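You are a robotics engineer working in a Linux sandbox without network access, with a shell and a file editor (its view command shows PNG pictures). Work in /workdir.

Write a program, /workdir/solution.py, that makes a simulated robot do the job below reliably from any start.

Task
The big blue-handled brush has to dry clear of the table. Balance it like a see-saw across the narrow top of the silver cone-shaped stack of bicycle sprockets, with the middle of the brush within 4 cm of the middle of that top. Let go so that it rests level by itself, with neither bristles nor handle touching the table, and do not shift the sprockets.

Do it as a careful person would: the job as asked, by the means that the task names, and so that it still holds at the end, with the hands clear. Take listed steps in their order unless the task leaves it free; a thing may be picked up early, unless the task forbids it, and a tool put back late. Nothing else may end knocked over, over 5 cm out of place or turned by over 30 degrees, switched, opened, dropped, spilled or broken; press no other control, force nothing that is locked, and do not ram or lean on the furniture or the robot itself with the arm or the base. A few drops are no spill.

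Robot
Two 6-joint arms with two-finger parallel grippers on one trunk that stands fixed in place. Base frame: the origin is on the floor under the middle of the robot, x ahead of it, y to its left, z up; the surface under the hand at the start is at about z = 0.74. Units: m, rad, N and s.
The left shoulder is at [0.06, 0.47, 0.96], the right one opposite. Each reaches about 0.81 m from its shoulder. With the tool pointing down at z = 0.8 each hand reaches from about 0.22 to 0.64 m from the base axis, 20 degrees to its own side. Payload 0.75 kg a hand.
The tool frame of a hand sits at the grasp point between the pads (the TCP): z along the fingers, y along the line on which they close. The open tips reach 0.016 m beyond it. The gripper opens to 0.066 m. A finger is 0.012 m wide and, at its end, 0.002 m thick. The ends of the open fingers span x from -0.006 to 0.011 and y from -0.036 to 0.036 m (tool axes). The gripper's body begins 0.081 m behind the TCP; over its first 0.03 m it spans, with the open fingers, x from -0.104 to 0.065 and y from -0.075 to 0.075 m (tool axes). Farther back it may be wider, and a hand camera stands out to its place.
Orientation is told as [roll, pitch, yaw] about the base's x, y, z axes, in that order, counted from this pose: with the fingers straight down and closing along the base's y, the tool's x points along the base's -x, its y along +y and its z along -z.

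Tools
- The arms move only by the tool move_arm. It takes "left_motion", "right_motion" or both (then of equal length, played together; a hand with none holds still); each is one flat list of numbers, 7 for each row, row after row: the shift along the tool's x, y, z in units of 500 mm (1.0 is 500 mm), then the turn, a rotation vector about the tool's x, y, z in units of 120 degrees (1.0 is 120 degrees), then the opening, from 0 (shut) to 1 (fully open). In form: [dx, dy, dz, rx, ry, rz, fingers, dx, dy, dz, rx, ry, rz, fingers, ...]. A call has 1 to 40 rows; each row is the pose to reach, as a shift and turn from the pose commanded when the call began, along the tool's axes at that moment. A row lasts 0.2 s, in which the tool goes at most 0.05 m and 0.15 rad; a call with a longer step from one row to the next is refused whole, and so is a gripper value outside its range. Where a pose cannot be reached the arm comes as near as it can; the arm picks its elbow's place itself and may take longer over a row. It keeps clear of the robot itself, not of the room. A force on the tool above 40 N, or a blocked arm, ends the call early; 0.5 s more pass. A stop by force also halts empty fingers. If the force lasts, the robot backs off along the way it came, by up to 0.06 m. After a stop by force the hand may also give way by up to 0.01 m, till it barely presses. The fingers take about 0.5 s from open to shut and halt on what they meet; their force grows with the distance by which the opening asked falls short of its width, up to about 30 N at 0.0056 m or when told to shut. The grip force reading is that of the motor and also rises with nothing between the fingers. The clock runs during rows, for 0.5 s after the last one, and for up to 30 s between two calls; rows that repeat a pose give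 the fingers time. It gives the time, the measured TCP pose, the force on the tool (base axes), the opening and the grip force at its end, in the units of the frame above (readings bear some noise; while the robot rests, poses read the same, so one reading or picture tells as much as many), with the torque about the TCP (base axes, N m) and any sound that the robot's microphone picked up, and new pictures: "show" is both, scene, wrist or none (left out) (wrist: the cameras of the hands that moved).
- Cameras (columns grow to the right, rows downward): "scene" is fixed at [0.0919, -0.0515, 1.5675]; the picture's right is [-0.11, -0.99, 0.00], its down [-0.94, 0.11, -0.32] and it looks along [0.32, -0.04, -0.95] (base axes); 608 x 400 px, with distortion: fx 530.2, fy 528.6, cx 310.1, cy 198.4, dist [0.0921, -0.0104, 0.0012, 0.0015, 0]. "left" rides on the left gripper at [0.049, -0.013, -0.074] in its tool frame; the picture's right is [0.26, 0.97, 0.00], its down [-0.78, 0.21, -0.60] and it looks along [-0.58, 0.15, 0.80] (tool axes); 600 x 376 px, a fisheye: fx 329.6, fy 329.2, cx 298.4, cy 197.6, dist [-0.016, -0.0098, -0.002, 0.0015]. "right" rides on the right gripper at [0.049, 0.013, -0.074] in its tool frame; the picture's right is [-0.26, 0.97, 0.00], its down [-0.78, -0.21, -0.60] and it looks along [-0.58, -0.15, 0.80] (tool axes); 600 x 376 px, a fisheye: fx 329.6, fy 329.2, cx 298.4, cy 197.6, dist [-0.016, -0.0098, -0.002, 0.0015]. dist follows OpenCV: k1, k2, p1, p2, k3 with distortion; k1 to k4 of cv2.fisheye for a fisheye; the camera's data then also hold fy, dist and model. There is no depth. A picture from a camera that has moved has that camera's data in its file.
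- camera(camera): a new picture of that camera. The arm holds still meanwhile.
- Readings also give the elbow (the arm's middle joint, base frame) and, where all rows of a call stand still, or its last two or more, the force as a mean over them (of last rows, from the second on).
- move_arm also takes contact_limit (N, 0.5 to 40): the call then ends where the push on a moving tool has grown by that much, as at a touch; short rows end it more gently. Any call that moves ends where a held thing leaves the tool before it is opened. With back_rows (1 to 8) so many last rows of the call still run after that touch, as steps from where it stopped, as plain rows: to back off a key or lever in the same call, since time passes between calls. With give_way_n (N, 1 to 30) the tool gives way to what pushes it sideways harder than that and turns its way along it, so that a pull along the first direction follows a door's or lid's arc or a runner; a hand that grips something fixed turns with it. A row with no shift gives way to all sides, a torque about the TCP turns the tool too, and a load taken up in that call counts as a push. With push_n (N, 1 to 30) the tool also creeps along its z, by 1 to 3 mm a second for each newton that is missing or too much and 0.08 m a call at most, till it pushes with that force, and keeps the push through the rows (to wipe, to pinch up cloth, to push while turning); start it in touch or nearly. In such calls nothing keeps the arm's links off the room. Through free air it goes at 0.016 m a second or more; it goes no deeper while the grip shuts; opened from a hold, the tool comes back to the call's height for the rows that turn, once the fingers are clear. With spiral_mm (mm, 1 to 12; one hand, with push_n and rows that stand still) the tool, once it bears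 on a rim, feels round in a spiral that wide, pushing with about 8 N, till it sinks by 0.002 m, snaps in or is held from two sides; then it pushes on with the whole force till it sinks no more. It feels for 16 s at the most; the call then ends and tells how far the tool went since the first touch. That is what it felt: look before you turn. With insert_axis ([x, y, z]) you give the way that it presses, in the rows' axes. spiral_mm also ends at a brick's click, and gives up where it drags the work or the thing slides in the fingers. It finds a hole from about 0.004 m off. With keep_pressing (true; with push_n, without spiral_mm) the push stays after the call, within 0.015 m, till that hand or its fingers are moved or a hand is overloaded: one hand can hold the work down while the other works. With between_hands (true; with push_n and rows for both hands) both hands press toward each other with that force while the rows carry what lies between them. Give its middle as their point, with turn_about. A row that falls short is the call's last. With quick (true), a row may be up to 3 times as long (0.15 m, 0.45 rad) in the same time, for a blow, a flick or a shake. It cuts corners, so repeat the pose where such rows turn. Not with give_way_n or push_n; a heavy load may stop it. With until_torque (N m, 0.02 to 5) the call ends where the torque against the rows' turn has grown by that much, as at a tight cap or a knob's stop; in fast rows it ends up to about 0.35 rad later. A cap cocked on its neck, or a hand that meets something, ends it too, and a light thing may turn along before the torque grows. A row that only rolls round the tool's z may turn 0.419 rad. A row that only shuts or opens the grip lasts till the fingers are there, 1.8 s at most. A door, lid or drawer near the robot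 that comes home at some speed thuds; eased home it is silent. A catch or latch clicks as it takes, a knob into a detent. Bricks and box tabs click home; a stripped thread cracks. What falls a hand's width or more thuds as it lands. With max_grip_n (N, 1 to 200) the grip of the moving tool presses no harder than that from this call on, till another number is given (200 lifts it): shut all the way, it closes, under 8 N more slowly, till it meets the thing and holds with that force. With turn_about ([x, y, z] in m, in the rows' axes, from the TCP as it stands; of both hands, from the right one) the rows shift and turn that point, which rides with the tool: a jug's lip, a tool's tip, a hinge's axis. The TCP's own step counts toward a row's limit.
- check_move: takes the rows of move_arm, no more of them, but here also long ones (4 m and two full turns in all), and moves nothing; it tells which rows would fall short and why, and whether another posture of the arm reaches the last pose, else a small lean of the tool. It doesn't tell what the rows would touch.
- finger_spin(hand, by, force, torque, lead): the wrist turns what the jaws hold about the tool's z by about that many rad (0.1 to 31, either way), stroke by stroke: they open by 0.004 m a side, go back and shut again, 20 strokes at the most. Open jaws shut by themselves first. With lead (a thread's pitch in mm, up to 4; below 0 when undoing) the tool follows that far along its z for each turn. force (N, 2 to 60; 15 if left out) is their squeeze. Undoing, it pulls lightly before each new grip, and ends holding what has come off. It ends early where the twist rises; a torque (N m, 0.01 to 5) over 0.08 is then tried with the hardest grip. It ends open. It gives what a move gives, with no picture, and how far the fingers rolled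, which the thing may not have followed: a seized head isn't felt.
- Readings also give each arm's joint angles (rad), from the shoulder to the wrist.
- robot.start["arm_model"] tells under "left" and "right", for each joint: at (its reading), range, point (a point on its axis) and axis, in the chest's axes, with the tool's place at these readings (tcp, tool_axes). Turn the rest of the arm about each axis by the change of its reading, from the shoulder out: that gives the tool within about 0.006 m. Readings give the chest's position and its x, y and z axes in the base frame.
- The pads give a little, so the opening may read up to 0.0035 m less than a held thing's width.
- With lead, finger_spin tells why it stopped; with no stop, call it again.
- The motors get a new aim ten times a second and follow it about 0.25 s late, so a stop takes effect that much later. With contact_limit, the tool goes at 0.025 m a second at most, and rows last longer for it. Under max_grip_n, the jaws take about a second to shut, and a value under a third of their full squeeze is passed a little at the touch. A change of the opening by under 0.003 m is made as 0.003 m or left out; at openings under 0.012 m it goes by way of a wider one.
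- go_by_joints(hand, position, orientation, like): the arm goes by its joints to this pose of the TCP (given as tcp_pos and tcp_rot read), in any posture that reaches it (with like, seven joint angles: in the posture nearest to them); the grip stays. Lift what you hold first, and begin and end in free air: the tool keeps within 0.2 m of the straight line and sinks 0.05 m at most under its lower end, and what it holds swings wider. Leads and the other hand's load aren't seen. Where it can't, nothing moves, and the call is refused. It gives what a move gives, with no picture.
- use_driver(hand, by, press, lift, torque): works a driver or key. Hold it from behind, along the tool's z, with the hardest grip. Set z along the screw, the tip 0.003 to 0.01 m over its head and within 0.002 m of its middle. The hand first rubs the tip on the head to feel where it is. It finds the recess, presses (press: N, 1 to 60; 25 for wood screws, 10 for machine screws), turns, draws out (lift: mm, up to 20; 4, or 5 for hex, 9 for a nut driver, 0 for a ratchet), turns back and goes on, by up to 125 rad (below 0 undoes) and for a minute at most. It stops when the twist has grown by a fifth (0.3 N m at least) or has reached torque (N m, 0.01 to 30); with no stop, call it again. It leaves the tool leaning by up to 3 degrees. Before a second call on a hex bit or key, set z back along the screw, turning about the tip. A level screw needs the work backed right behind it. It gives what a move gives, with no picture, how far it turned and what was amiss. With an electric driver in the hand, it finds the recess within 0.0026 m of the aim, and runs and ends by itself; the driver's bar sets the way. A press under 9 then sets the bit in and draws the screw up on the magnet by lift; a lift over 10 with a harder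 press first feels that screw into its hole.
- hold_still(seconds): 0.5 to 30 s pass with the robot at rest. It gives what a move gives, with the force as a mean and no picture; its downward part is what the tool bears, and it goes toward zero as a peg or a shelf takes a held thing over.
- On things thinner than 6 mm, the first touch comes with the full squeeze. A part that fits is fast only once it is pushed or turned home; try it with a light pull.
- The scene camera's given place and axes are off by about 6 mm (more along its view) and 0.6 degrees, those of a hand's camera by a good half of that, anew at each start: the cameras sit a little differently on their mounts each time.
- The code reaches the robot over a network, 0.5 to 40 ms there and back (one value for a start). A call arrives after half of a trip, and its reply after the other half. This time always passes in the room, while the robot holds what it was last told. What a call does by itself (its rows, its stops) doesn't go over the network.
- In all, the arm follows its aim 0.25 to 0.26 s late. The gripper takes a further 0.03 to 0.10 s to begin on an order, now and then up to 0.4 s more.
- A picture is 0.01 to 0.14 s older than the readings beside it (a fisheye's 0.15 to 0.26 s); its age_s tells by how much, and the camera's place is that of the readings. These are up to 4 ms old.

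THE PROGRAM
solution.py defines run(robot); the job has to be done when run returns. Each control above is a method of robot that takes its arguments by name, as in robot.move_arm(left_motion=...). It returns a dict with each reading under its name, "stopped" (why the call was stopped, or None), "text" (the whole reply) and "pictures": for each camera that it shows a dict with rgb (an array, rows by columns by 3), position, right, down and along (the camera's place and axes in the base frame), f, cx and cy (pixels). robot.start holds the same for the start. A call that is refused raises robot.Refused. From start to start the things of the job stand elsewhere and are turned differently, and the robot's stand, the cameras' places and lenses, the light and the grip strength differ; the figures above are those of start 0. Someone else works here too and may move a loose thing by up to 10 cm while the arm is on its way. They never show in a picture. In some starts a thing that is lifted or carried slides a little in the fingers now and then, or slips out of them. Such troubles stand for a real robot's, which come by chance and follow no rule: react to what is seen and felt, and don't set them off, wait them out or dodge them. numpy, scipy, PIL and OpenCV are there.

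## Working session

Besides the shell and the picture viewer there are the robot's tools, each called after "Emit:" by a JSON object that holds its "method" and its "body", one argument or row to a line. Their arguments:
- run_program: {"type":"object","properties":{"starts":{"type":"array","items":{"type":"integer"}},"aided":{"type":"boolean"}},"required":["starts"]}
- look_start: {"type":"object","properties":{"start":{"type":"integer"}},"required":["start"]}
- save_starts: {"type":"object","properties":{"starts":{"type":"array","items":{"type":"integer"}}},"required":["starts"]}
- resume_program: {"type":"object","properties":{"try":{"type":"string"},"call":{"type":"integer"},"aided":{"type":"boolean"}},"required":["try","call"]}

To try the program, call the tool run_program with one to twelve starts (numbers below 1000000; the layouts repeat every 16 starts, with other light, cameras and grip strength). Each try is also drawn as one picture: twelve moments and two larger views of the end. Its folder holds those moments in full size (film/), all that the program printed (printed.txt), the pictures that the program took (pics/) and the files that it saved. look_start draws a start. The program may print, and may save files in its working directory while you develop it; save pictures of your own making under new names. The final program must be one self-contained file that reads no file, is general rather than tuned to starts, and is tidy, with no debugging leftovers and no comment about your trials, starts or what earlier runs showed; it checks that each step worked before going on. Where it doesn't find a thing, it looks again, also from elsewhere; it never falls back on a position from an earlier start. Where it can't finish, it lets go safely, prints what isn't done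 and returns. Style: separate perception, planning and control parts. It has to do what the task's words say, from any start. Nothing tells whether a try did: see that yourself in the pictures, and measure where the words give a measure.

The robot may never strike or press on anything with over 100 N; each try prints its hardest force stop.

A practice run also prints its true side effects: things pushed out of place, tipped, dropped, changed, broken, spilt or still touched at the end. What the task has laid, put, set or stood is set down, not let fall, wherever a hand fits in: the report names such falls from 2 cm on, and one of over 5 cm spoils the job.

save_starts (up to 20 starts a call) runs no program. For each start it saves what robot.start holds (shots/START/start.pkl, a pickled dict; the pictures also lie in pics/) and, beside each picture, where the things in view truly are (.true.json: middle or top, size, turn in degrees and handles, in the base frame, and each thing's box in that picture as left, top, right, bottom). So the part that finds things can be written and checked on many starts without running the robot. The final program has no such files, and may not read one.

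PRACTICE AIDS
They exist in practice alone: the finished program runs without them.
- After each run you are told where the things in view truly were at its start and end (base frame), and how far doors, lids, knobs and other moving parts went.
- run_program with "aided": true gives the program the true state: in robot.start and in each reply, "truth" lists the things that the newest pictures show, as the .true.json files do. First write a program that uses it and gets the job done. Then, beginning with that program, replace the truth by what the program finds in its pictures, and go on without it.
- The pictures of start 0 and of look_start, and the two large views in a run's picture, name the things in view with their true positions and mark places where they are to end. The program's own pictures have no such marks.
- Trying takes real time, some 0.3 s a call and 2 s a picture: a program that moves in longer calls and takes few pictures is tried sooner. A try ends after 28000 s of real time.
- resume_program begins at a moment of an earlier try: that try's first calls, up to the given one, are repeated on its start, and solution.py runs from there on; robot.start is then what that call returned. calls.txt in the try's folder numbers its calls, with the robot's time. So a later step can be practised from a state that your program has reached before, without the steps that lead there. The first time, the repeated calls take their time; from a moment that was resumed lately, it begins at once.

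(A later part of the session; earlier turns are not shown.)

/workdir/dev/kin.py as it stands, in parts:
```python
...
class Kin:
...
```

```bash
cd /workdir; python -c "import matplotlib; print(matplotlib.__version__)"; python - <<'E'
import sys; sys.path.insert(0,'/workdir/dev')
from kin import *
import pickle
np.set_printoptions(precision=2,suppress=True,linewidth=200)
for s in [0,3,20]:
  st,out=pickle.load(open(f'/workdir/runs/003_start{s}/log.pkl','rb'))
  for h in ['left','right']:
    K=Kin(st,h)
    for rho in [0.33,0.45,0.55]:
        o=[x for x in out if x[0]==rho]
        e=np.array([np.degrees(x[2][h]-x[3][h+'_joint angles'])[K.idx] for x in o]); q=np.degrees([np.array(x[3][h+'_joint angles'])[K.idx] for x in o]); m=np.array([x[1] for x in o])
        up=e[m==1][-4:].mean(0); dn=e[m==2][-3:].mean(0)
        dq=np.diff(q,axis=0); e1=e[1:]; m0=(m[1:]==0)
        U=np.array([e1[m0&(dq[:,j]>0.5),j].mean() for j in range(6)]); D=np.array([e1[m0&(dq[:,j]<-0.5),j].mean() for j in range(6)])
        print(s,h[0],rho,'slow d',(up-dn)/2,'b',(up+dn)/2,'| fast d',(U-D)/2,'b',(U+D)/2)
st,out=pickle.load(open(f'/workdir/runs/003_start0/log.pkl','rb')); h='right'; K=Kin(st,h)
qp=None
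for x in out:
    if x[0]!=0.55: continue
    q=np.array(x[3][h+'_joint angles']); 
    if qp is None: qp=q
    print(x[1],np.degrees(q-qp)[K.idx],np.degrees(x[2][h]-q)[K.idx],x[3][h+'_force'],x[3][h+'_torque']); qp=q
E
```

```text
0 l 0.33 slow d [0.2  1.08 0.37 0.13 0.21 0.11] b [ 0.   -0.88 -0.31  0.02 -0.11  0.02] | fast d [0.2  0.97 0.4  0.21 0.22 0.12] b [ 0.02 -0.97 -0.28  0.02 -0.03 -0.05]
0 l 0.45 slow d [0.15 1.23 0.4  0.16 0.15 0.13] b [ 0.07 -1.24 -0.45  0.02 -0.04  0.15] | fast d [0.16 1.18 0.47 0.14 0.3  0.27] b [ 0.04 -1.39 -0.38 -0.03  0.08  0.15]
0 l 0.55 slow d [0.16 1.39 0.05 0.07 0.32 0.26] b [ 0.06 -1.5  -0.75  0.    0.25  0.01] | fast d [0.13 1.24 0.32 0.15 0.19 0.21] b [ 0.02 -1.56 -0.28 -0.01  0.07  0.07]
0 r 0.33 slow d [0.2  1.03 0.38 0.11 0.33 0.28] b [ 0.07 -0.82 -0.33  0.16 -0.17  0.02] | fast d [0.18 0.94 0.41 0.15 0.26 0.18] b [ 0.01 -0.97 -0.32  0.02 -0.07 -0.07]
0 r 0.45 slow d [0.13 1.25 0.21 0.09 0.43 0.16] b [-0.07 -1.38 -0.19  0.1  -0.13 -0.11] | fast d [0.21 1.13 0.33 0.22 0.18 0.22] b [-0.06 -1.28 -0.41  0.07 -0.02 -0.1 ]
0 r 0.55 slow d [0.17 1.39 0.2  0.15 0.16 0.2 ] b [ 0.02 -1.59 -0.36  0.06  0.06  0.03] | fast d [0.13 1.32 0.24 0.12 0.23 0.18] b [ 0.03 -1.53 -0.49  0.07  0.03  0.03]
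3 l 0.33 slow d [0.18 0.95 0.43 0.2  0.26 0.13] b [ 0.01 -0.91 -0.37 -0.05 -0.01  0.11] | fast d [0.19 0.93 0.42 0.23 0.22 0.18] b [ 0.03 -0.92 -0.4   0.03  0.02  0.03]
3 l 0.45 slow d [0.24 1.13 0.4  0.12 0.19 0.35] b [-0.04 -1.28 -0.58  0.11  0.15 -0.12] | fast d [0.15 1.28 0.41 0.28 0.23 0.21] b [ 0.04 -1.38 -0.35  0.03 -0.03  0.05]
3 l 0.55 slow d [0.18 1.37 0.24 0.18 0.29 0.36] b [-0.01 -1.49 -0.66  0.06  0.16 -0.05] | fast d [0.18 1.25 0.29 0.13 0.22 0.25] b [-0.01 -1.61 -0.44  0.08  0.16  0.  ]
3 r 0.33 slow d [0.15 1.05 0.42 0.15 0.26 0.17] b [-0.08 -0.83 -0.3  -0.06 -0.17 -0.05] | fast d [0.12 0.91 0.47 0.22 0.23 0.2 ] b [-0.01 -0.87 -0.41  0.1   0.03 -0.08]
3 r 0.45 slow d [0.19 1.15 0.51 0.09 0.27 0.25] b [-0.04 -1.29 -0.51  0.03  0.09 -0.04] | fast d [0.25 1.15 0.39 0.21 0.19 0.27] b [-0.04 -1.24 -0.4   0.07  0.02 -0.04]
3 r 0.55 slow d [ 0.2   1.58 -0.07  0.18  0.48  0.25] b [ 0.01 -1.45 -0.67 -0.04  0.14 -0.13] | fast d [0.2  1.5  0.35 0.13 0.16 0.17] b [ 0.03 -1.72 -0.42  0.06  0.03 -0.  ]
20 l 0.33 slow d [0.21 0.82 0.41 0.11 0.3  0.16] b [-0.02 -0.84 -0.32 -0.01 -0.12 -0.01] | fast d [0.2  0.82 0.41 0.14 0.25 0.17] b [ 0.05 -0.85 -0.43 -0.05  0.05  0.03]
20 l 0.45 slow d [0.14 1.06 0.38 0.11 0.31 0.12] b [ 0.01 -1.29 -0.33  0.02  0.05  0.05] | fast d [0.16 1.14 0.44 0.14 0.18 0.17] b [ 0.02 -1.24 -0.36  0.02  0.06 -0.05]
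20 l 0.55 slow d [0.19 1.3  0.16 0.05 0.32 0.27] b [ 0.04 -1.67 -0.18  0.04 -0.16  0.02] | fast d [0.12 1.08 0.18 0.14 0.22 0.11] b [-0.01 -1.48 -0.39 -0.03  0.05 -0.01]
20 r 0.33 slow d [0.06 0.98 0.34 0.2  0.44 0.04] b [-0.04 -0.93 -0.4  -0.01  0.1  -0.04] | fast d [0.13 0.99 0.52 0.23 0.37 0.28] b [-0.01 -0.94 -0.33 -0.04  0.07  0.04]
20 r 0.45 slow d [0.13 1.19 0.38 0.12 0.36 0.21] b [-0.02 -1.3  -0.52 -0.01  0.11 -0.07] | fast d [0.2  1.15 0.43 0.23 0.28 0.2 ] b [-0.02 -1.33 -0.4  -0.08  0.07 -0.05]
20 r 0.55 slow d [0.11 1.22 0.42 0.14 0.15 0.22] b [ 0.   -1.67 -0.32 -0.07 -0.04  0.03] | fast d [0.14 1.42 0.4  0.15 0.29 0.25] b [-0.02 -1.65 -0.47 -0.01  0.05 -0.04]
0 [0. 0. 0. 0. 0. 0.] [ 0.01 -0.05 -1.11  0.3   0.6   0.02] [-24.2, -11.3, -2.6] [0.08, -0.42, 0.05]
0 [ 0.4   0.    1.72 -2.01  0.29 -0.34] [ 0.09 -1.9   0.03 -0.05  0.02 -0.27] [15.8, 6.2, 0.6] [0.11, -0.06, -0.06]
0 [-0.06  0.29 -5.21  0.4   2.98 -1.49] [-0.22 -0.77 -0.37  0.07  0.   -0.18] [-22.4, -10.8, -3.4] [0.07, -0.45, -0.06]
0 [ 1.66  1.32  3.78  4.18 -0.8   0.  ] [ 0.02 -0.1  -0.24  0.2   0.07 -0.08] [3.9, 1.7, 5.5] [-0.28, 0.38, 0.03]
0 [-4.3  -2.01 -1.26  0.52 -3.09  3.61] [-0.13 -2.62 -1.19  0.15 -0.18  0.22] [3.9, -0.1, -6.2] [-0.25, 0.4, 0.06]
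9 [ 0.   -0.11 -0.11  0.   -0.11  0.  ] [-0.13 -2.5  -1.08  0.15 -0.07  0.22] [5.9, 2.9, -5.1] [-0.21, 0.29, 0.03]
0 [ 4.93  2.41  2.12 -0.52  1.55 -2.52] [ 0.27  0.09 -0.47  0.06  0.58 -0.1 ] [-0.2, -0.5, 3.8] [0.2, -0.36, -0.07]
9 [0.06 0.11 0.06 0.   0.06 0.  ] [ 0.21 -0.03 -0.53  0.06  0.53 -0.1 ] [1.4, 0.8, 3.5] [0.18, -0.15, -0.06]
0 [-1.66  0.29 -3.95 -1.49 -0.69  1.2 ] [ 0.01 -0.78 -0.58 -0.04 -0.09  0.24] [-21.7, -9.5, -3.4] [0.22, -0.22, 0.03]
0 [-2.52 -0.17  2.98 -2.52  3.09  0.4 ] [-0.13 -0.99 -0.05 -0.09  0.16  0.18] [-6.6, -2.5, 0.1] [0.27, -0.34, 0.06]
0 [ 2.64  0.52  0.    0.63 -1.49 -0.17] [ 0.13 -0.62 -0.15  0.32 -0.72 -0.29] [-20.0, -10.5, -0.5] [-0.27, 0.33, 0.03]
0 [-2.81  0.    0.57  1.6  -2.58 -2.64] [-0.14 -1.86 -0.06  0.14 -0.45 -0.33] [7.6, 2.8, -0.8] [-0.29, 0.4, 0.03]
0 [-0.8   0.    0.52 -1.09 -0.11  0.52] [-0.12 -1.04 -0.38 -0.02  0.28  0.11] [-0.9, -0.2, 0.2] [0.25, -0.38, 0.01]
0 [ 2.69 -0.11 -1.09  1.09  0.57  0.23] [ 0.13 -3.24 -0.48  0.05 -0.02  0.04] [9.0, 4.8, -6.5] [-0.07, -0.07, 0.02]
0 [-0.52 -0.11 -2.58  1.49  2.92 -0.34] [-0.14 -0.39 -1.15  0.26  0.67  0.13] [-21.1, -10.1, -2.3] [0.08, -0.45, -0.05]
0 [ 0.69 -0.17  3.95 -0.92 -3.78  4.01] [ 0.23 -2.19 -0.6  -0.16  0.29  0.16] [22.7, 10.8, -0.8] [-0.1, 0.42, 0.01]
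0 [-2.46 -2.12 -2.35  0.4   2.29 -3.5 ] [-0.07 -3.08 -0.64  0.1   0.19 -0.01] [0.8, 0.3, -7.7] [0.09, -0.45, -0.03]
0 [ 0.   -0.11 -0.23 -1.38 -2.01  2.41] [-0.02 -1.85 -0.42 -0.02 -0.32  0.32] [10.9, 4.7, 0.6] [-0.23, 0.44, 0.05]
1 [-0.34  0.11 -1.49 -2.41 -1.03 -3.78] [-0.09 -2.66 -1.03 -0.19  0.05 -0.08] [1.1, 1.7, -5.7] [-0.03, 0.26, -0.07]
1 [ 0.    0.   -0.29  0.11  0.4   0.  ] [ 0.26 -2.31 -0.39  0.04 -0.01  0.27] [-7.2, -3.6, -6.6] [0.05, -0.44, 0.03]
1 [ 0.52 -0.11  0.17  0.    0.    0.4 ] [ 0.1  -1.85 -0.21  0.39  0.34  0.22] [19.3, 6.5, 2.1] [-0.09, 0.03, 0.01]
1 [0.23 0.   0.29 0.57 0.34 0.57] [ 0.22 -1.5  -0.15  0.17  0.35 -0.  ] [9.6, 3.8, 0.7] [0.08, -0.45, -0.01]
1 [0.46 0.   0.4  0.11 0.29 0.4 ] [ 0.11 -1.15 -0.2   0.41  0.41 -0.05] [7.3, 2.2, 1.0] [0.09, -0.42, 0.06]
1 [0.34 0.   0.23 0.52 0.57 0.23] [ 0.12 -0.8  -0.08  0.24  0.19  0.07] [-4.1, -2.2, 1.1] [0.08, -0.43, 0.03]
1 [0.29 0.   0.17 0.57 0.23 0.17] [ 0.18 -0.45  0.1   0.02  0.31  0.25] [2.1, 0.9, 3.6] [0.11, -0.4, 0.04]
1 [0.29 0.   0.8  0.4  0.17 0.23] [ 0.24 -0.1  -0.35 -0.03  0.49  0.37] [2.7, -0.1, 4.7] [0.01, -0.21, 0.05]
1 [0.29 0.63 0.11 0.4  0.74 0.17] [ 0.31 -0.38 -0.12 -0.08  0.1   0.54] [-3.2, -2.0, 2.0] [0.03, -0.32, 0.04]
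1 [0.52 0.29 0.29 0.11 0.17 0.92] [ 0.14 -0.31 -0.05  0.15  0.27 -0.02] [-1.0, -1.2, 3.1] [0.16, -0.46, 0.03]
1 [0.23 0.29 0.4  0.4  0.23 0.11] [ 0.26 -0.25 -0.11  0.1   0.39  0.21] [0.7, -1.0, 4.1] [0.1, -0.43, 0.03]
1 [0.29 0.11 0.69 0.4  0.17 0.29] [ 0.33 -0.01 -0.44  0.05  0.57  0.28] [1.4, 0.0, 3.6] [0.03, -0.34, 0.07]
1 [0.57 0.52 0.23 0.06 0.69 0.52] [ 0.1  -0.18 -0.32  0.34  0.24  0.11] [-7.9, -4.7, 1.5] [0.14, -0.45, 0.03]
1 [0.29 0.46 0.   0.4  0.52 0.  ] [ 0.17 -0.29  0.03  0.29  0.07  0.46] [-4.0, -2.3, 2.7] [0.1, -0.44, 0.03]
1 [0.34 0.4  0.29 0.52 0.4  0.74] [ 0.17 -0.34  0.09  0.13  0.02  0.07] [-7.4, -3.9, 1.3] [0.12, -0.46, 0.03]
9 [0.   0.11 0.   0.   0.   0.  ] [ 0.17 -0.45  0.09  0.13  0.02  0.07] [-7.9, -4.6, 2.0] [0.07, -0.37, 0.07]
2 [0.   0.   0.11 0.   0.   0.  ] [ 0.17 -0.45 -0.02  0.13  0.02  0.07] [-8.2, -5.1, 1.9] [0.1, -0.36, 0.04]
2 [ 0.    0.   -0.11 -0.29 -0.11  0.  ] [-0.18 -0.8  -0.26  0.06 -0.22 -0.28] [-5.2, -1.5, 1.7] [-0.09, 0.34, 0.01]
2 [-0.34  0.11 -0.11 -0.29 -0.29 -0.29] [-0.18 -1.27 -0.49 -0.   -0.28 -0.35] [-14.5, -6.4, -2.5] [0.05, 0.11, -0.1]
2 [-0.46  0.   -0.17 -0.11 -0.52 -0.4 ] [-0.08 -1.62 -0.67 -0.24 -0.11 -0.3 ] [4.3, 2.2, 0.1] [-0.13, 0.42, -0.03]
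2 [-0.29  0.   -0.29 -0.69 -0.29 -0.46] [-0.14 -1.97 -0.74  0.1  -0.18 -0.19] [-2.6, -1.0, -2.7] [-0.23, 0.37, -0.06]
2 [-0.4   0.   -1.03 -0.23 -0.11 -0.23] [-0.09 -2.32 -0.05 -0.02 -0.41 -0.31] [10.9, 5.9, -1.5] [-0.18, 0.25, -0.04]
2 [-0.34  0.   -0.29 -0.29 -0.17 -0.29] [-0.09 -2.67 -0.12 -0.08 -0.59 -0.37] [-4.1, -0.5, -5.2] [0.03, 0.09, -0.05]
2 [-0.4   0.    0.   -0.23 -0.52 -0.69] [-0.04 -3.02 -0.47 -0.2  -0.43 -0.03] [3.2, 3.0, -6.8] [-0.01, 0.21, -0.08]
2 [-0.29 -0.4  -0.17 -0.46 -0.69 -0.23] [-0.11 -2.97 -0.65 -0.1  -0.09 -0.16] [12.4, 6.0, -3.1] [-0.12, 0.4, -0.06]
2 [-0.29 -0.11 -0.63 -0.4   0.   -0.17] [-0.17 -3.2  -0.37 -0.05 -0.44 -0.33] [3.6, 2.6, -6.6] [-0.01, 0.24, -0.06]
2 [-0.4  -0.52 -0.17 -0.52 -0.52 -0.34] [-0.12 -3.04 -0.54  0.12 -0.27 -0.34] [6.9, 3.7, -4.9] [-0.05, 0.45, -0.1]
2 [-0.29 -0.17 -0.63 -0.29 -0.17 -0.57] [-0.18 -3.21 -0.26  0.06 -0.45 -0.12] [13.0, 6.5, -4.4] [-0.04, 0.31, -0.05]
2 [-0.4  -0.29 -0.4  -0.23 -0.4  -0.4 ] [-0.13 -3.28 -0.21 -0.06 -0.4  -0.07] [1.0, 0.4, -7.5] [0.13, -0.09, -0.05]
2 [-0.34 -0.63  0.   -0.29 -0.63 -0.23] [-0.14 -3.   -0.56 -0.13 -0.12 -0.19] [14.5, 7.1, -3.0] [-0.1, 0.42, -0.1]
2 [-0.29 -0.69  0.   -0.4  -0.69 -0.29] [-0.2  -2.66 -0.91 -0.08  0.22 -0.25] [12.7, 6.3, -3.3] [-0.07, 0.37, -0.04]Traceback (most recent call last):
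  File "<string>", line 1, in <module>
    import matplotlib; print(matplotlib.__version__)
    ^^^^^^^^^^^^^^^^^
ModuleNotFoundError: No module named 'matplotlib'
```

```bash
cd /workdir; cat > dev/ctl.py <<'E'
import numpy as np, pickle, time, cv2
from scipy.spatial.transform import Rotation
DOWN=np.diag([-1.,1,-1])
LOG=[]
def turn(v): return cv2.Rodrigues(np.asarray(v,float))[0]
def turn_vector(R): return Rotation.from_matrix(R).as_rotvec()
def hand_rot(yaw,tilt=0): return turn([0,0,yaw])@turn([0,-tilt,0])@DOWN
def wrap(a): return (a+np.pi)%(2*np.pi)-np.pi
class Kinematics:
    JOINTS=[0,1,3,4,5,6]
    def __init__(s,start,h):
        m=start['arm_model'][h]; c=np.array(start['chest position']); J=s.JOINTS
        s.at=np.array(m['at'])[J]; s.range=np.array(m['range'])[J]
        s.points=np.array(m['point'])[J]+c; a=np.array(m['axis'])[J]; s.axes=a/np.linalg.norm(a,axis=1)[:,None]
        s.tcp=np.array(m['tcp'])+c; s.R=Rotation.from_matrix(np.array(m['tool_axes']).T).as_matrix(); s.shoulder=s.points[1]
    def forward(s,q):
        R=np.eye(3); t=np.zeros(3); P=[];A=[]
        for j in range(6):
            P.append(R@s.points[j]+t); A.append(R@s.axes[j])
            Rj=turn(s.axes[j]*(q[j]-s.at[j])); t=R@(s.points[j]-Rj@s.points[j])+t; R=R@Rj
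        p=R@s.tcp+t; A=np.array(A)
        return p,R@s.R,np.vstack([np.cross(A,p-np.array(P)).T,A.T])
    def inverse(s,p,R,q):
        q=np.array(q,float)
        for i in range(30):
            p1,R1,J=s.forward(q); e=np.r_[p-p1,turn_vector(R@R1.T)]
            if np.abs(e).max()<1e-5: break
            d=np.linalg.solve(J.T@J+1e-5*np.eye(6),J.T@e); q+=d*min(1,0.3/np.abs(d).max())
        return q
class Arm:
    def __init__(s,rb,h):
        s.rb=rb; s.h=h; s.kin=Kinematics(rb.r.start,h); s.opening=1.
        s.cmd=s.q+s.friction(s.q)[0]
    @property
    def q(s): return np.array(s.rb.last[s.h+'_joint angles'])[Kinematics.JOINTS]
    @property
    def pos(s): return np.array(s.rb.last[s.h+'_tcp_pos'])
    @property
    def rot(s): return Rotation.from_euler('xyz',s.rb.last[s.h+'_tcp_rot']).as_matrix()@DOWN
    def azimuth(s,p): d=p-s.kin.shoulder; return np.arctan2(d[1],d[0])
    def yaw(s):
        y=s.rot[:,1]; a=s.azimuth(s.pos); return a+wrap(np.arctan2(-y[0],y[1])-a)
    def friction(s,q):
        p,R,_=s.kin.forward(q); r=np.linalg.norm((p-0.1*R[:,2]-s.kin.shoulder)[:2])
        sag=np.radians([0,-0.9-3.1*(r-0.33),-0.4,0,0,0]); band=np.radians([0.17,0.95+1.8*(r-0.33),0.36,0.16,0.24,0.2])
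        return sag,0.9*band
    def step(s,p,R,yaw=None,v=0.02,w=0.12,hold=0,tag='',**k):
        p=np.array(p,float); p0,Rc=s.pos,s.rot; q0=s.q
        pf,Rf,_=s.kin.forward(q0)
        y=R[:,1]; a=s.azimuth(p); y1=a+wrap(np.arctan2(-y[0],y[1])-a); dy=y1-s.yaw()
        rest=turn_vector((turn([0,0,dy])@Rc).T@R)
        n=int(max(1,np.ceil(np.linalg.norm(p-p0)/v),np.ceil((abs(dy)+np.linalg.norm(rest))/w)))
        sag,band=s.friction(q0); state=np.clip((s.cmd-q0-sag)/band,-1,1); q=q0; cmds=[]
        for i in range(1,n+1):
            f=i/n; qn=s.kin.inverse(pf+(p-p0)*f,turn([0,0,dy*f])@Rc@turn(rest*f)@Rc.T@Rf,q)
            state=np.clip(state+(qn-q)/np.radians(0.08),-1,1); sag,band=s.friction(qn); cmds.append(qn+sag+band*state); last=qn-q; q=qn
        pc,Rcm,_=s.kin.forward(s.cmd); rows=[]; prev=np.zeros(6)
        for c in cmds:
            pk,Rk,_=s.kin.forward(c); rows.append((pk,Rk))
        dense=[]; pp,Rp=pc,Rcm
        for pk,Rk in rows:
            rv=turn_vector(Rp.T@Rk); m=int(max(1,np.ceil(np.linalg.norm(pk-pp)/0.045),np.ceil(np.linalg.norm(rv)/0.14)))
            dense+=[(pp+(pk-pp)*j/m,Rp@turn(rv*j/m)) for j in range(1,m+1)]; pp,Rp=pk,Rk
        dense+=[dense[-1]]*hold
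        show=k.pop('show',None)
        while dense:
            part,dense=dense[:20],dense[20:]
            flat=[float(x) for pk,Rk in part for x in [*(Rcm.T@(pk-pc)/0.5),*(turn_vector(Rcm.T@Rk)/np.radians(120)),s.opening]]
            kk=dict(k)
            if show and not dense: kk['show']=show
            r=s.rb.call('move_arm',tag,**{s.h+'_motion':flat},**kk); pc,Rcm=part[-1]
            if r['stopped']: break
        q1=s.q; sag,band=s.friction(q1); moved=np.abs(q1-q0)>np.radians(0.4)
        s.cmd=np.where(moved,q1+sag+band*state,np.clip(cmds[-1],q1+sag-band,q1+sag+band))
        print(tag,s.h,'t',r['t'],'err',np.round((s.pos-p)*1000,1),np.round(np.degrees(turn_vector(s.rot@R.T)),1),'F',r[s.h+'_force'],'w',r[s.h+'_gripper_width'],'stop',r['stopped'])
        return r
    def go(s,p,R,tol=0.002,n=3,**k):
        for i in range(n):
            r=s.step(p,R,**k)
            if np.linalg.norm(s.pos-p)<tol: break
        return r
    def grip(s,o,tag='grip'):
        s.opening=o; return s.rb.call('move_arm',tag,**{s.h+'_motion':[0,0,0,0,0,0,float(o)]*4})
class Rb:
    def __init__(s,robot):
        s.r=robot; s.last=robot.start; LOG.append(('start',{},robot.start)); s.truth={}; s.upd(robot.start)
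    def upd(s,r):
        for t in r.get('truth',[]) or []: s.truth[t['name']]=t
    def call(s,name,tag='',**k):
        r=getattr(s.r,name)(**k); LOG.append((name+':'+tag,k,r))
        if 'left_tcp_pos' in r: s.last=r
        s.upd(r)
        return r
    def pic(s,c,tag=''): return s.call('camera',tag,camera=c)
    def brush(s):
        b=s.truth['degreasing brush']; c=np.array(b['centre']); a=np.radians(b['yaw']); u=np.array([np.cos(a),np.sin(a),0]); n=np.array([-u[1],u[0],0]); d=np.array(s.truth['freewheel']['centre'])-c
        print('   brush',b['centre'],b['yaw'],'tilt',b['tilt'],b['foot_top_z'],'handle dz',round(b['handles'][0][2]-c[2],3),'ring at',round(d@u*1000,1),round(d@n*1000,1)); return c,a,u,n
def save(): pickle.dump(LOG,open('log.pkl','wb'))
E
cat > dev/e3.py <<'E'
def run(robot):
    rb=Rb(robot)
    try: main(rb)
    finally: save()
def view(rb,A,target,yaw,tilt,dist,tag):
    R=hand_rot(yaw,np.radians(tilt)); sg=1 if A.h=='right' else -1
    along=R@np.array([-0.58,-0.15*sg,0.8]); p=target-dist*along-R@np.array([0.049,0.013*sg,-0.074])
    A.go(p,R,n=1,v=0.03,hold=1,tag=tag); r=rb.pic(A.h,tag); return r
def main(rb):
    L=Arm(rb,'left'); A=Arm(rb,'right')
    c,yaw,u,n=rb.brush(); F=np.array(rb.truth['freewheel']['centre'])
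    L.go([0.3,0.35,0.98],hand_rot(0),n=1,v=0.03,tag='park')
    r=view(rb,A,c,yaw,-30,0.25,'top'); print(r.keys())
    view(rb,A,c,yaw+np.pi/2,-20,0.22,'top2')
    view(rb,A,c,yaw+np.pi/2,15,0.22,'side')
    view(rb,A,F,0.9,-10,0.24,'cone')
    view(rb,A,F,0.9,15,0.2,'cone2')
    for back,z in [(0.06,0.85),(0.0,0.79)]:
        p=c-(0.025+back)*u; p[2]=z; A.go(p,hand_rot(yaw),tag='appr')
    p[2]=0.759; A.go(p,hand_rot(yaw),v=0.008,tag='down'); rb.pic('right')
    A.grip(0); rb.pic('right'); c,yaw,u,n=rb.brush()
    z0=A.pos[2]
    A.go(A.pos+[0,0,0.06],A.rot,tag='lift')
    yaw2=A.azimuth(F); R=hand_rot(yaw2); u2=np.array([np.cos(yaw2),np.sin(yaw2),0])
    q=F-0.04*u2; q[2]=z0+0.06; A.go(q,R,tag='over')
    for s in [0.01,0.0,0.025,0.032,0.039,0.046,-0.007,-0.014]:
        rb.pic('right'); c,yaw,u,n=rb.brush()
        d=F-c-s*u; d[2]=0
        A.go(A.pos+d,R,tag='shift'); rb.pic('right'); c,yaw,u,n=rb.brush()
        d=F-c-s*u; d[2]=0.783-c[2]
        A.go(A.pos+d,R,v=0.005,tag='lower'); rb.pic('right'); c,yaw,u,n=rb.brush()
        A.grip(0.65); rb.call('hold_still',seconds=1.5); rb.pic('right'); print('RELEASED',s); c,yaw,u,n=rb.brush()
        if rb.truth['degreasing brush']['tilt']>10: break
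        A.grip(0)
        A.go(A.pos+[0,0,0.012],R,tag='lift')
    A.grip(0.65); A.go(A.pos+[0,0,0.08],R,tag='up');rb.pic('right')
E
cat dev/ctl.py dev/e3.py > solution.py
```

```text
(no output)
```

Emit:
{"method": "run_program", "body": {
  "starts": [2],
  "aided": true
}}

```text
start 2: the program ran to its end; ended at 135 s after 135 calls; force stops 0; side effects: none; picture: runs/004_start2/film.png
truly, at the start (base frame, m): degreasing brush middle [0.359, -0.111, 0.748], turned -176.0 degrees; freewheel middle [0.272, 0.029, 0.757], turned 29.0 degrees; freewheel sprockets middle [0.272, 0.029, 0.752], turned to 0.0 degrees (shut 0.0, open 360.0); display lead middle [0.573, -0.011, 0.752]; grease brush middle [0.38, 0.27, 0.746], turned -10.0 degrees; plus key middle [0.566, -0.104, 0.785], slid to -0.0 (shut 0.0, open 0.002); power key middle [0.553, -0.106, 0.771], slid to -0.0 (shut 0.0, open 0.002); minus key middle [0.54, -0.107, 0.757], slid to -0.0 (shut 0.0, open 0.002); throttle grip middle [0.654, -0.019, 0.76], turned to -0.0 degrees (shut 0.0, open 65.0); handlebar display middle [0.583, -0.131, 0.767], turned -90.0 degrees; zip slider middle [0.608, -0.237, 0.765], slid to 0.0 (shut 0.0, open 0.197); twist throttle middle [0.73, -0.015, 0.761], turned -78.0 degrees; display plug middle [0.575, 0.346, 0.744], turned 180.0 degrees; throttle lead middle [0.714, 0.203, 0.744]; hose clamp middle [0.719, -0.096, 0.75], turned -90.0 degrees; torque arm middle [0.728, -0.085, 0.742], turned -90.0 degrees
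truly, at the end (base frame, m): degreasing brush middle [0.26, 0.024, 0.781], turned 69.0 degrees; freewheel middle [0.272, 0.029, 0.757], turned 29.0 degrees; grease brush middle [0.38, 0.27, 0.746], turned -10.0 degrees; freewheel sprockets middle [0.272, 0.029, 0.752], turned to 0.0 degrees (shut 0.0, open 360.0); power key middle [0.553, -0.106, 0.771], slid to -0.0 (shut 0.0, open 0.002); plus key middle [0.566, -0.104, 0.785], slid to -0.0 (shut 0.0, open 0.002); minus key middle [0.54, -0.107, 0.757], slid to -0.0 (shut 0.0, open 0.002); handlebar display middle [0.583, -0.131, 0.767], turned -90.0 degrees; display plug middle [0.575, 0.346, 0.744], turned 180.0 degrees; zip slider middle [0.608, -0.237, 0.765], slid to 0.0 (shut 0.0, open 0.197); display lead middle [0.573, -0.011, 0.752]; throttle grip middle [0.654, -0.019, 0.76], turned to -0.0 degrees (shut 0.0, open 65.0)
truly, parts that move: freewheel sprockets turns from 0 (shut) to 360 (open) degrees: 0 at the start, 0 to 0 on the way, 0 at the end; plus key slides from 0 (shut) to 2 (open) mm: -0 at the start, -0 to -0 on the way, -0 at the end; power key slides from 0 (shut) to 2 (open) mm: -0 at the start, -0 to -0 on the way, -0 at the end; minus key slides from 0 (shut) to 2 (open) mm: -0 at the start, -0 to -0 on the way, -0 at the end; throttle grip turns from 0 (shut) to 65 (open) degrees: -0 at the start, -0 to -0 on the way, -0 at the end; zip slider slides from 0 (shut) to 197 (open) mm: 0 at the start, 0 to 0 on the way, 0 at the end; case lid turns from 0 (shut) to 170 (open) degrees: -0 at the start, -0 to -0 on the way, -0 at the end; left clamp band turns from 0 (shut) to 15 (open) degrees: -0 at the start, -0 to -0 on the way, -0 at the end
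.3] F [9.2, 13.9, -2.7] w 0.0 stop None
shift right t 103.9 err [-0.  -1.1 -0.5] [-0.2 -0.1  0.2] F [-9.6, -11.6, -2.6] w 0.0 stop None
   brush [0.26, 0.024, 0.781] 69.0 tilt 4 [0.767, 0.796] handle dz -0.003 ring at 9.0 -9.4
lower right t 106.0 err [0.5 2.  0.5] [ 0.1 -0.1 -0.1] F [9.9, 12.6, -2.2] w 0.0 stop None
lower right t 106.7 err [0.2 0.  0.2] [ 0.1 -0.1 -0.1] F [9.3, 12.2, -2.0] w 0.0 stop None
   brush [0.26, 0.024, 0.781] 69.0 tilt 4 [0.767, 0.796] handle dz -0.003 ring at 9.0 -9.4
RELEASED 0.046
   brush [0.26, 0.024, 0.781] 69.0 tilt 4 [0.767, 0.796] handle dz -0.003 ring at 9.0 -9.4
lift right t 112.5 err [-0.7 -0.9 -0.5] [-0.1  0.4 -0.2] F [-1.0, -0.6, -10.4] w 0.0 stop None
   brush [0.26, 0.024, 0.781] 69.0 tilt 4 [0.767, 0.796] handle dz -0.003 ring at 9.0 -9.4
shift right t 113.3 err [ 1.5 -1.4  0.2] [ 0.  -0.3 -0. ] F [-9.7, -9.6, -0.9] w 0.0 stop None
shift right t 114.1 err [ 0.2  1.1 -0.1] [-0.1 -0.1  0.2] F [-6.9, -9.8, -1.5] w 0.0 stop None
   brush [0.26, 0.024, 0.781] 69.0 tilt 4 [0.767, 0.796] handle dz -0.003 ring at 9.0 -9.4
lower right t 115.4 err [-1.1 -0.5 -0.6] [-0.   0.2 -0.1] F [-10.2, -10.2, -1.7] w 0.0 stop None
   brush [0.26, 0.024, 0.781] 69.0 tilt 4 [0.767, 0.796] handle dz -0.003 ring at 9.0 -9.4
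RELEASED -0.007
   brush [0.26, 0.024, 0.781] 69.0 tilt 4 [0.767, 0.796] handle dz -0.003 ring at 9.0 -9.4
lift right t 121.2 err [ 1.9  1.3 -0.9] [-0.1  0.3 -0.2] F [-0.3, -1.7, -9.5] w 0.0 stop None
lift right t 121.9 err [1.  0.5 2.3] [ 0.3 -0.1 -0. ] F [11.1, 12.6, -0.2] w 0.0 stop None
lift right t 122.6 err [-1.3 -1.5 -1.2] [-0.1 -0.2 -0.1] F [4.2, 3.0, 5.9] w 0.0 stop None
   brush [0.26, 0.024, 0.781] 69.0 tilt 4 [0.767, 0.796] handle dz -0.003 ring at 9.0 -9.4
shift right t 123.6 err [-1.8 -1.   0.9] [-0.2  0.1  0.5] F [-10.9, -10.5, -2.1] w 0.0 stop None
shift right t 124.3 err [-0.3  1.1 -0.3] [ 0.2  0.1 -0.2] F [-8.3, -10.6, 0.8] w 0.0 stop None
   brush [0.26, 0.024, 0.781] 69.0 tilt 4 [0.767, 0.796] handle dz -0.003 ring at 9.0 -9.4
lower right t 125.8 err [-0.  -0.6 -0.7] [ 0.   0.  -0.3] F [-10.0, -12.6, -3.1] w 0.0 stop None
   brush [0.26, 0.024, 0.781] 69.0 tilt 4 [0.767, 0.796] handle dz -0.003 ring at 9.0 -9.4
RELEASED -0.014
   brush [0.26, 0.024, 0.781] 69.0 tilt 4 [0.767, 0.796] handle dz -0.003 ring at 9.0 -9.4
lift right t 131.6 err [ 0.   0.3 -0.6] [-0.2  0.2 -0. ] F [-1.9, -1.8, -9.3] w 0.0 stop None
up right t 134.6 err [-0.1  0.6  1.8] [0.  0.  0.1] F [-0.9, -1.9, -10.0] w 0.0434 stop None
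```

```bash
cd /workdir; head -70 runs/004_start2/printed.txt; python - <<'E'
import cv2,numpy as np,glob
fs=sorted(glob.glob('runs/004_start2/pics/*_right.png'))[1:13]
ims=[cv2.imread(f) for f in fs]
for im,f in zip(ims,fs): cv2.putText(im,f[-13:],(5,370),0,0.6,(0,255,255),2)
cv2.imwrite('/tmp/a.png',np.vstack([np.hstack(ims[r*3:r*3+3]) for r in range(4)]))
E
```

```text
   brush [0.359, -0.111, 0.748] -176.0 tilt 0 [0.74, 0.757] handle dz 0.0 ring at 77.0 -145.7
park left t 2.8 err [ 1.5 -3.2 -1. ] [-0.1 -0.1 -0. ] F [11.7, -6.9, 0.1] w 0.066 stop None
top right t 10.4 err [ 1.2 -0.4 -1.9] [0.1 0.1 0. ] F [10.1, 15.1, -2.3] w 0.066 stop None
dict_keys(['stopped', 'text', 'taken', 'truth', 'pictures'])
top2 right t 20.6 err [-0.9  0.   0.6] [-0.2 -0.3  0.4] F [15.1, 15.1, -2.7] w 0.066 stop None
side right t 22.6 err [-1.4 -1.3 -1.9] [ 0.1  0.1 -0.4] F [-17.0, -27.9, -1.0] w 0.066 stop None
cone right t 28.6 err [0.4 1.2 0.3] [0.1 0.3 0.1] F [-6.9, -22.3, -2.1] w 0.066 stop None
cone2 right t 30.2 err [ 3.2  5.  12.6] [-3.2  2.7  0. ] F [5.8, 17.7, -4.3] w 0.066 stop None
appr right t 35.5 err [-3.  -1.7  0.3] [-0.5  0.2 -0.1] F [-14.6, -12.5, 1.1] w 0.066 stop None
appr right t 36.2 err [ 0.1 -0.2  0.8] [ 0.1 -0.3 -0. ] F [-16.0, -14.5, 1.8] w 0.066 stop None
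appr right t 37.7 err [3.2 2.6 0.2] [ 0.4 -0.1 -0.1] F [14.4, 15.0, -6.4] w 0.066 stop None
appr right t 38.4 err [ 0.1 -0.  -0.4] [ 0.1  0.2 -0.1] F [14.5, 15.3, -4.9] w 0.066 stop None
down right t 39.7 err [-1.7 -1.5 -0.4] [ 0.  -0.2 -0.1] F [2.4, 2.9, 4.8] w 0.066 stop None
down right t 40.5 err [-1.4 -0.7 -2.3] [-0.1  0.2  0.3] F [-12.9, -14.4, 4.4] w 0.066 stop None
down right t 41.2 err [-1.2 -0.4 -0.7] [-0.3  0.3  0.1] F [-3.1, -3.0, -8.1] w 0.066 stop None
   brush [0.358, -0.117, 0.749] -176.0 tilt 1 [0.739, 0.758] handle dz -0.001 ring at 75.6 -151.6
lift right t 44.3 err [ 0.2  0.8 -1.4] [-0.2  0.2  0. ] F [-1.4, -1.6, -9.4] w 0.022 stop None
over right t 48.4 err [-1.3  1.5  0.7] [ 0.1 -0.4  0.3] F [-6.9, -20.6, -0.3] w 0.022 stop None
over right t 49.1 err [-0.6 -0.3 -1.3] [-0.4  0.3 -0.3] F [-9.7, -19.1, 0.4] w 0.022 stop None
   brush [0.269, 0.009, 0.801] 68.0 tilt 16 [0.762, 0.84] handle dz 0.017 ring at 19.7 4.7
shift right t 49.9 err [1.7 1.1 1.2] [ 0.   0.  -0.3] F [-7.5, -20.5, 0.5] w 0.022 stop None
shift right t 50.6 err [1.4 1.3 0.1] [ 0.2 -0.2 -0.1] F [9.6, 22.8, -4.2] w 0.022 stop None
   brush [0.27, 0.021, 0.802] 68.0 tilt 15 [0.764, 0.839] handle dz 0.015 ring at 8.2 1.1
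lower right t 51.9 err [0.4 0.2 4.6] [ 0.8 -0.4  0.2] F [2.8, 4.8, 6.4] w 0.0219 stop None
lower right t 52.6 err [-0.6 -1.5 -1. ] [-0.3  0.   0.1] F [-6.5, -20.2, 3.4] w 0.0217 stop None
   brush [0.269, 0.019, 0.786] 67.0 tilt 7 [0.765, 0.806] handle dz 0.005 ring at 10.4 1.1
RELEASED 0.01
   brush [0.268, 0.018, 0.781] 67.0 tilt 2 [0.769, 0.794] handle dz -0.003 ring at 11.7 0.6
lift right t 58.6 err [-0.7  0.9 -2.6] [-0.4  0.2  0.1] F [3.9, 8.6, -7.4] w 0.0 stop None
lift right t 59.3 err [0.2 2.5 2.1] [ 0.3 -0.   0.2] F [8.3, 22.0, -5.2] w 0.0 stop None
lift right t 60.1 err [-1.  -0.2  0.6] [ 0.   0.1 -0.1] F [8.9, 22.7, -4.1] w 0.0 stop None
   brush [0.26, 0.024, 0.781] 69.0 tilt 4 [0.767, 0.796] handle dz -0.003 ring at 9.0 -9.4
shift right t 60.8 err [-1.4 -0.3  0.9] [ 0.1 -0.2 -0.1] F [-9.7, -20.3, 0.8] w 0.0 stop None
   brush [0.26, 0.024, 0.781] 69.0 tilt 4 [0.767, 0.796] handle dz -0.003 ring at 9.0 -9.4
lower right t 61.9 err [ 0.8 -2.2 -1.5] [-0.3  0.   0.1] F [-9.2, -20.3, 1.8] w 0.0 stop None
lower right t 62.7 err [0.9 0.2 0. ] [-0.1  0.   0.1] F [-9.3, -22.1, 1.4] w 0.0 stop None
   brush [0.26, 0.024, 0.781] 69.0 tilt 4 [0.767, 0.796] handle dz -0.003 ring at 9.0 -9.4
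RELEASED 0.0
   brush [0.26, 0.024, 0.781] 69.0 tilt 4 [0.767, 0.796] handle dz -0.003 ring at 9.0 -9.4
lift right t 68.5 err [ 0.2 -0.8 -4.4] [-0.3  0.  -0. ] F [0.2, -4.2, -8.6] w 0.0 stop None
lift right t 69.2 err [0.1 0.9 2.5] [ 0.2 -0.1 -0. ] F [3.2, 5.5, -6.7] w 0.0 stop None
lift right t 70.0 err [-1.8 -1.6 -1.7] [-0.   0.2 -0.1] F [-0.5, -0.2, 4.8] w 0.0 stop None
   brush [0.26, 0.024, 0.781] 69.0 tilt 4 [0.767, 0.796] handle dz -0.003 ring at 9.0 -9.4
shift right t 70.7 err [-0.3  2.9  0. ] [ 0.1 -0.   0.3] F [9.9, 21.3, -3.0] w 0.0 stop None
shift right t 71.4 err [ 1.  -0.9  1.3] [0.  0.  0.1] F [9.4, 21.6, -3.0] w 0.0 stop None
   brush [0.26, 0.024, 0.781] 69.0 tilt 4 [0.767, 0.796] handle dz -0.003 ring at 9.0 -9.4
lower right t 72.8 err [-0.4 -1.   1.5] [ 0.   0.  -0.1] F [9.7, 18.7, -3.6] w 0.0 stop None
   brush [0.26, 0.024, 0.781] 69.0 tilt 4 [0.767, 0.796] handle dz -0.003 ring at 9.0 -9.4
RELEASED 0.025
   brush [0.26, 0.024, 0.781] 69.0 tilt 4 [0.767, 0.796] handle dz -0.003 ring at 9.0 -9.4
lift right t 78.6 err [-1.1 -2.1 -2.8] [-0.5  0.2 -0.2] F [-2.3, -3.1, -9.5] w 0.0 stop None
lift right t 79.4 err [0.3 0.6 0.6] [ 0.   0.  -0.2] F [-1.2, -4.0, -8.4] w 0.0 stop None
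   brush [0.26, 0.024, 0.781] 69.0 tilt 4 [0.767, 0.796] handle dz -0.003 ring at 9.0 -9.4
shift right t 80.3 err [0.8 1.5 2.3] [0.  0.1 0.3] F [9.2, 19.1, -3.6] w 0.0 stop None
shift right t 81.0 err [ 0.5 -1.6 -0.2] [-0.  -0.1 -0.1] F [10.6, 18.4, -4.0] w 0.0 stop None
   brush [0.26, 0.024, 0.781] 69.0 tilt 4 [0.767, 0.796] handle dz -0.003 ring at 9.0 -9.4
lower right t 82.6 err [0.4 0.5 1.5] [ 0.1 -0.  -0.1] F [9.0, 17.8, -3.7] w 0.0 stop None
   brush [0.26, 0.024, 0.781] 69.0 tilt 4 [0.767, 0.796] handle dz -0.003 ring at 9.0 -9.4
RELEASED 0.032
   brush [0.26, 0.024, 0.781] 69.0 tilt 4 [0.767, 0.796] handle dz -0.003 ring at 9.0 -9.4
lift right t 88.6 err [ 0.3 -0.9 -2.9] [-0.3  0.1 -0.1] F [-0.9, -3.9, -9.0] w 0.0 stop None
lift right t 89.3 err [ 0.  -0.5  0.4] [-0.1  0.  -0.2] F [-1.3, -3.0, -10.0] w 0.0 stop None
   brush [0.26, 0.024, 0.781] 69.0 tilt 4 [0.767, 0.796] handle dz -0.003 ring at 9.0 -9.4
shift right t 90.2 err [-0.1  1.6  2.4] [ 0.4 -0.2 -0.1] F [9.2, 16.1, -2.7] w 0.0 stop None
shift right t 90.9 err [-1.8 -2.5 -0.7] [-0.2 -0.1 -0. ] F [1.6, 3.8, 5.5] w 0.0 stop None
shift right t 91.7 err [ 0.2 -1.9 -1.7] [-0.3  0.3  0.1] F [-8.5, -13.4, -0.4] w 0.0 stop None
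   brush [0.26, 0.024, 0.781] 69.0 tilt 4 [0.767, 0.796] handle dz -0.003 ring at 9.0 -9.4
lower right t 93.6 err [2.6 3.6 0.6] [ 0.4 -0.2 -0.3] F [8.1, 15.6, -3.3] w 0.0 stop None
lower right t 94.3 err [ 1.  -0.3 -1.2] [-0.2 -0.2 -0.1] F [10.2, 14.3, -2.6] w 0.0 stop None
   brush [0.26, 0.024, 0.781] 69.0 tilt 4 [0.767, 0.796] handle dz -0.003 ring at 9.0 -9.4
```

View /tmp/a.png

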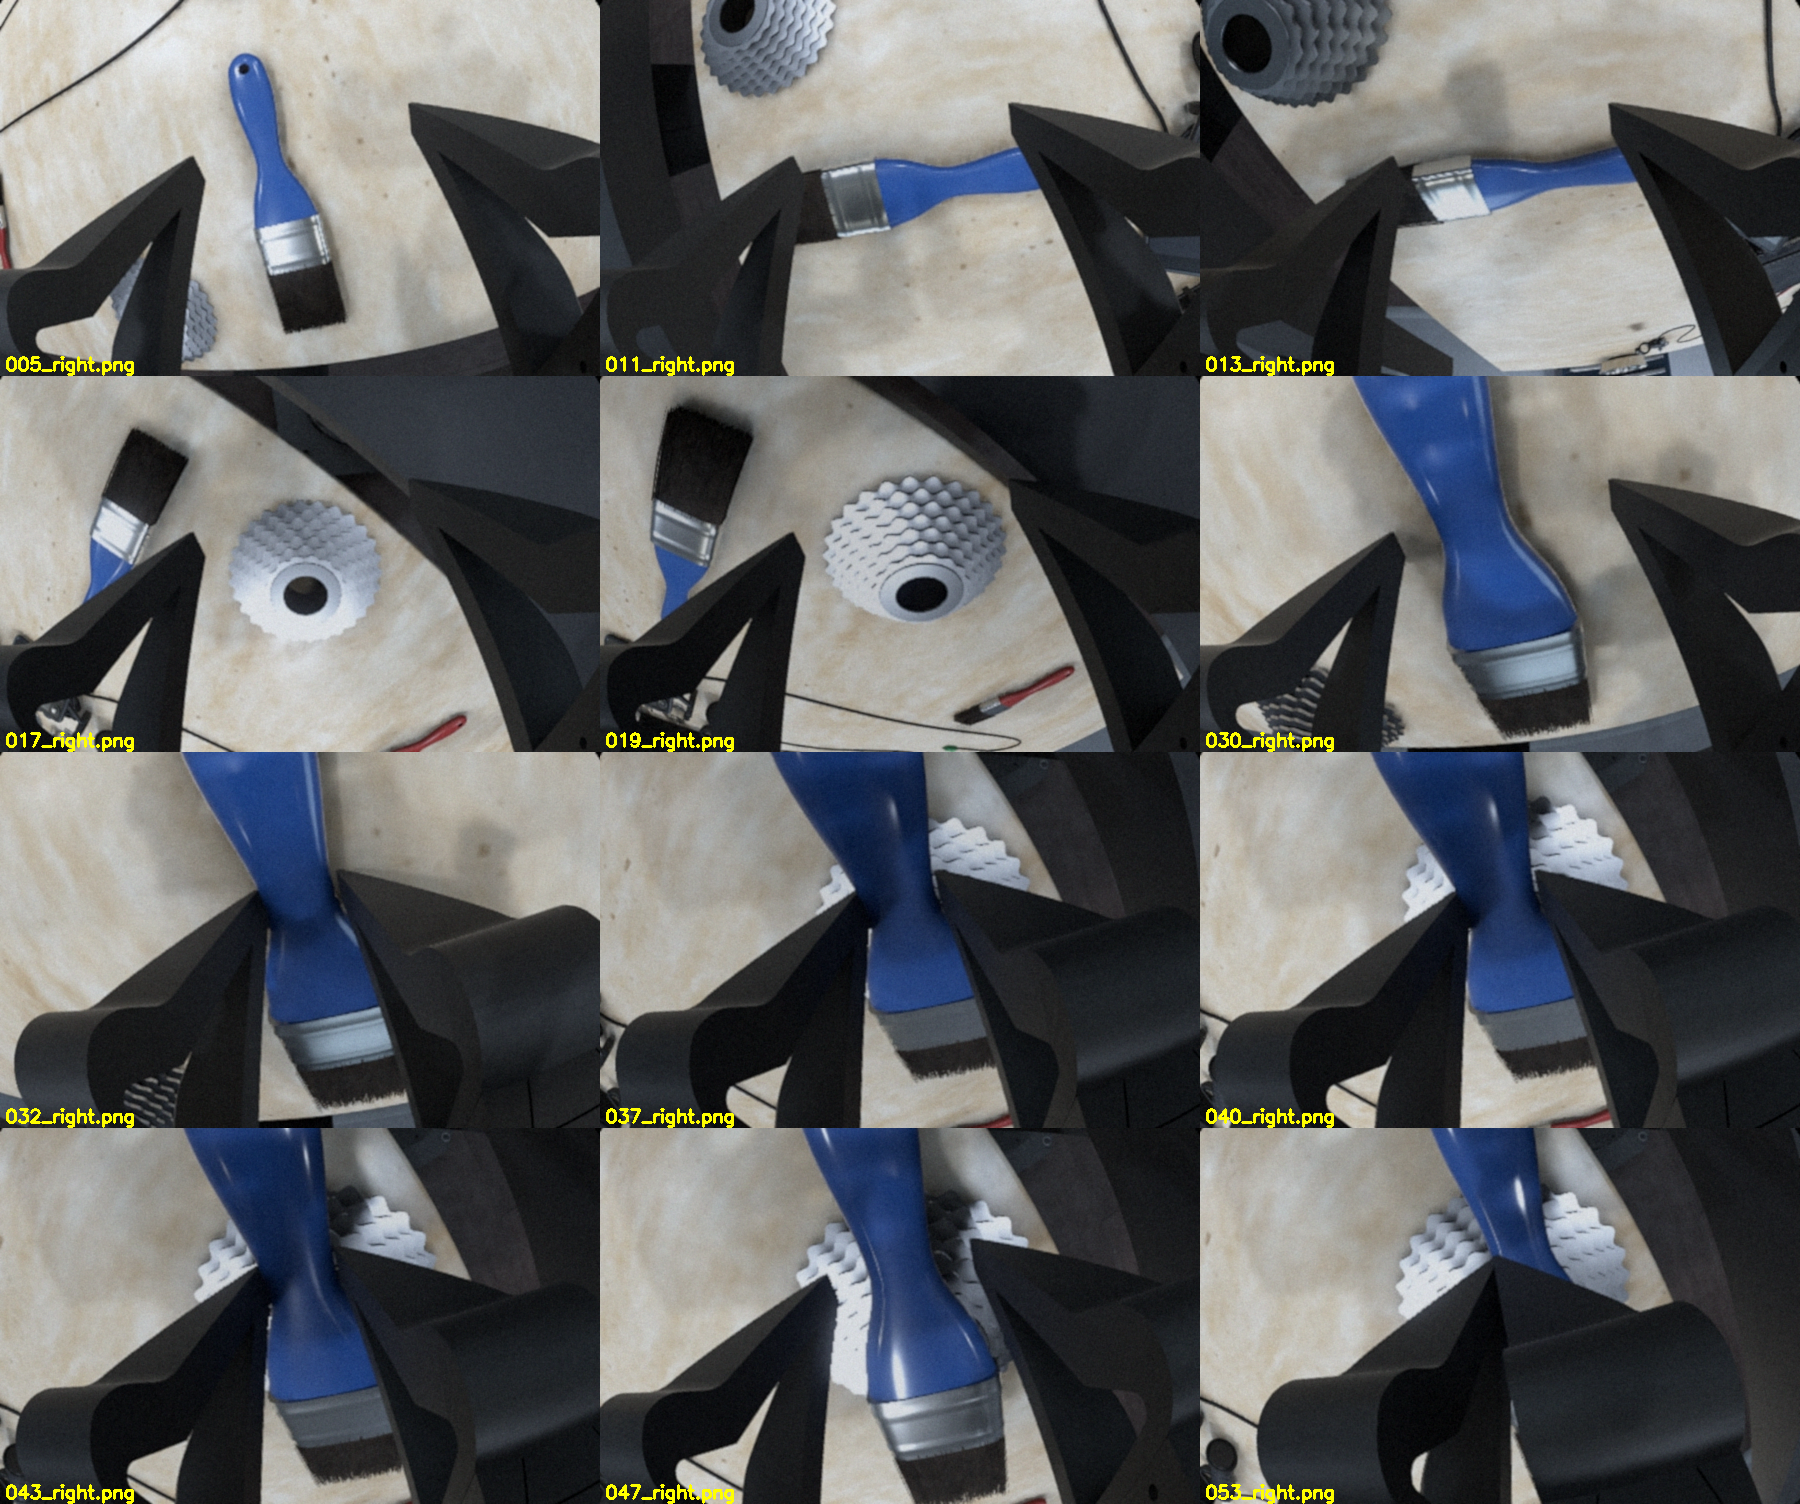

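```bash
cd /workdir; cat > dev/e4.py <<'E'
def run(robot):
    rb=Rb(robot)
    try: main(rb)
    finally: save()
def main(rb):
    import builtins,io,contextlib
    L=Arm(rb,'left'); A=Arm(rb,'right')
    def quiet(f,*a,**k):
        with contextlib.redirect_stdout(io.StringIO()): return f(*a,**k)
    quiet(L.go,[0.3,0.35,0.98],hand_rot(0),n=1,v=0.03,tag='park')
    rb.pic('scene'); c,yaw,u,n=rb.brush()
    flip=0 if abs(wrap(yaw-0.6))<1.6 else np.pi
    p=c.copy(); p[2]=0.85; quiet(A.go,p,hand_rot(yaw+flip),v=0.03)
    off=np.zeros(3)
    for s in [-0.03,-0.06,-0.015,-0.005,0.005,0.015,0.025,0.035,0.045,0.06]:
        R=hand_rot(yaw+flip); p=c+s*u+off; p[2]=0.79; quiet(A.go,p,R,n=2)
        p[2]=0.758; quiet(A.go,p,R,v=0.008,n=2); rb.pic('right','open')
        r=A.grip(0); rb.pic('right','shut'); print('S',s,'w',r['right_gripper_width'],r['right_grasp_force'],'z',A.pos[2]); c1,yaw1,u1,n1=rb.brush()
        print('    moved',(c1-c)@u,(c1-c)@n)
        if s==-0.03: off=-((c1-c)@n)*n
        p=A.pos; quiet(A.go,p+[0,0,0.04],R,n=1,v=0.01); r=rb.call('hold_still',seconds=3); rb.pic('right','up'); print('    w',r['right_gripper_width']); rb.brush()
        quiet(A.go,p+[0,0,0.001],R,n=1,v=0.008); A.grip(1); quiet(A.go,p+[0,0,0.03],R,n=1); rb.pic('right'); c,yaw,u,n=quiet(rb.brush)
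E
cat dev/ctl.py dev/e4.py > solution.py
```

```text
(no output)
```

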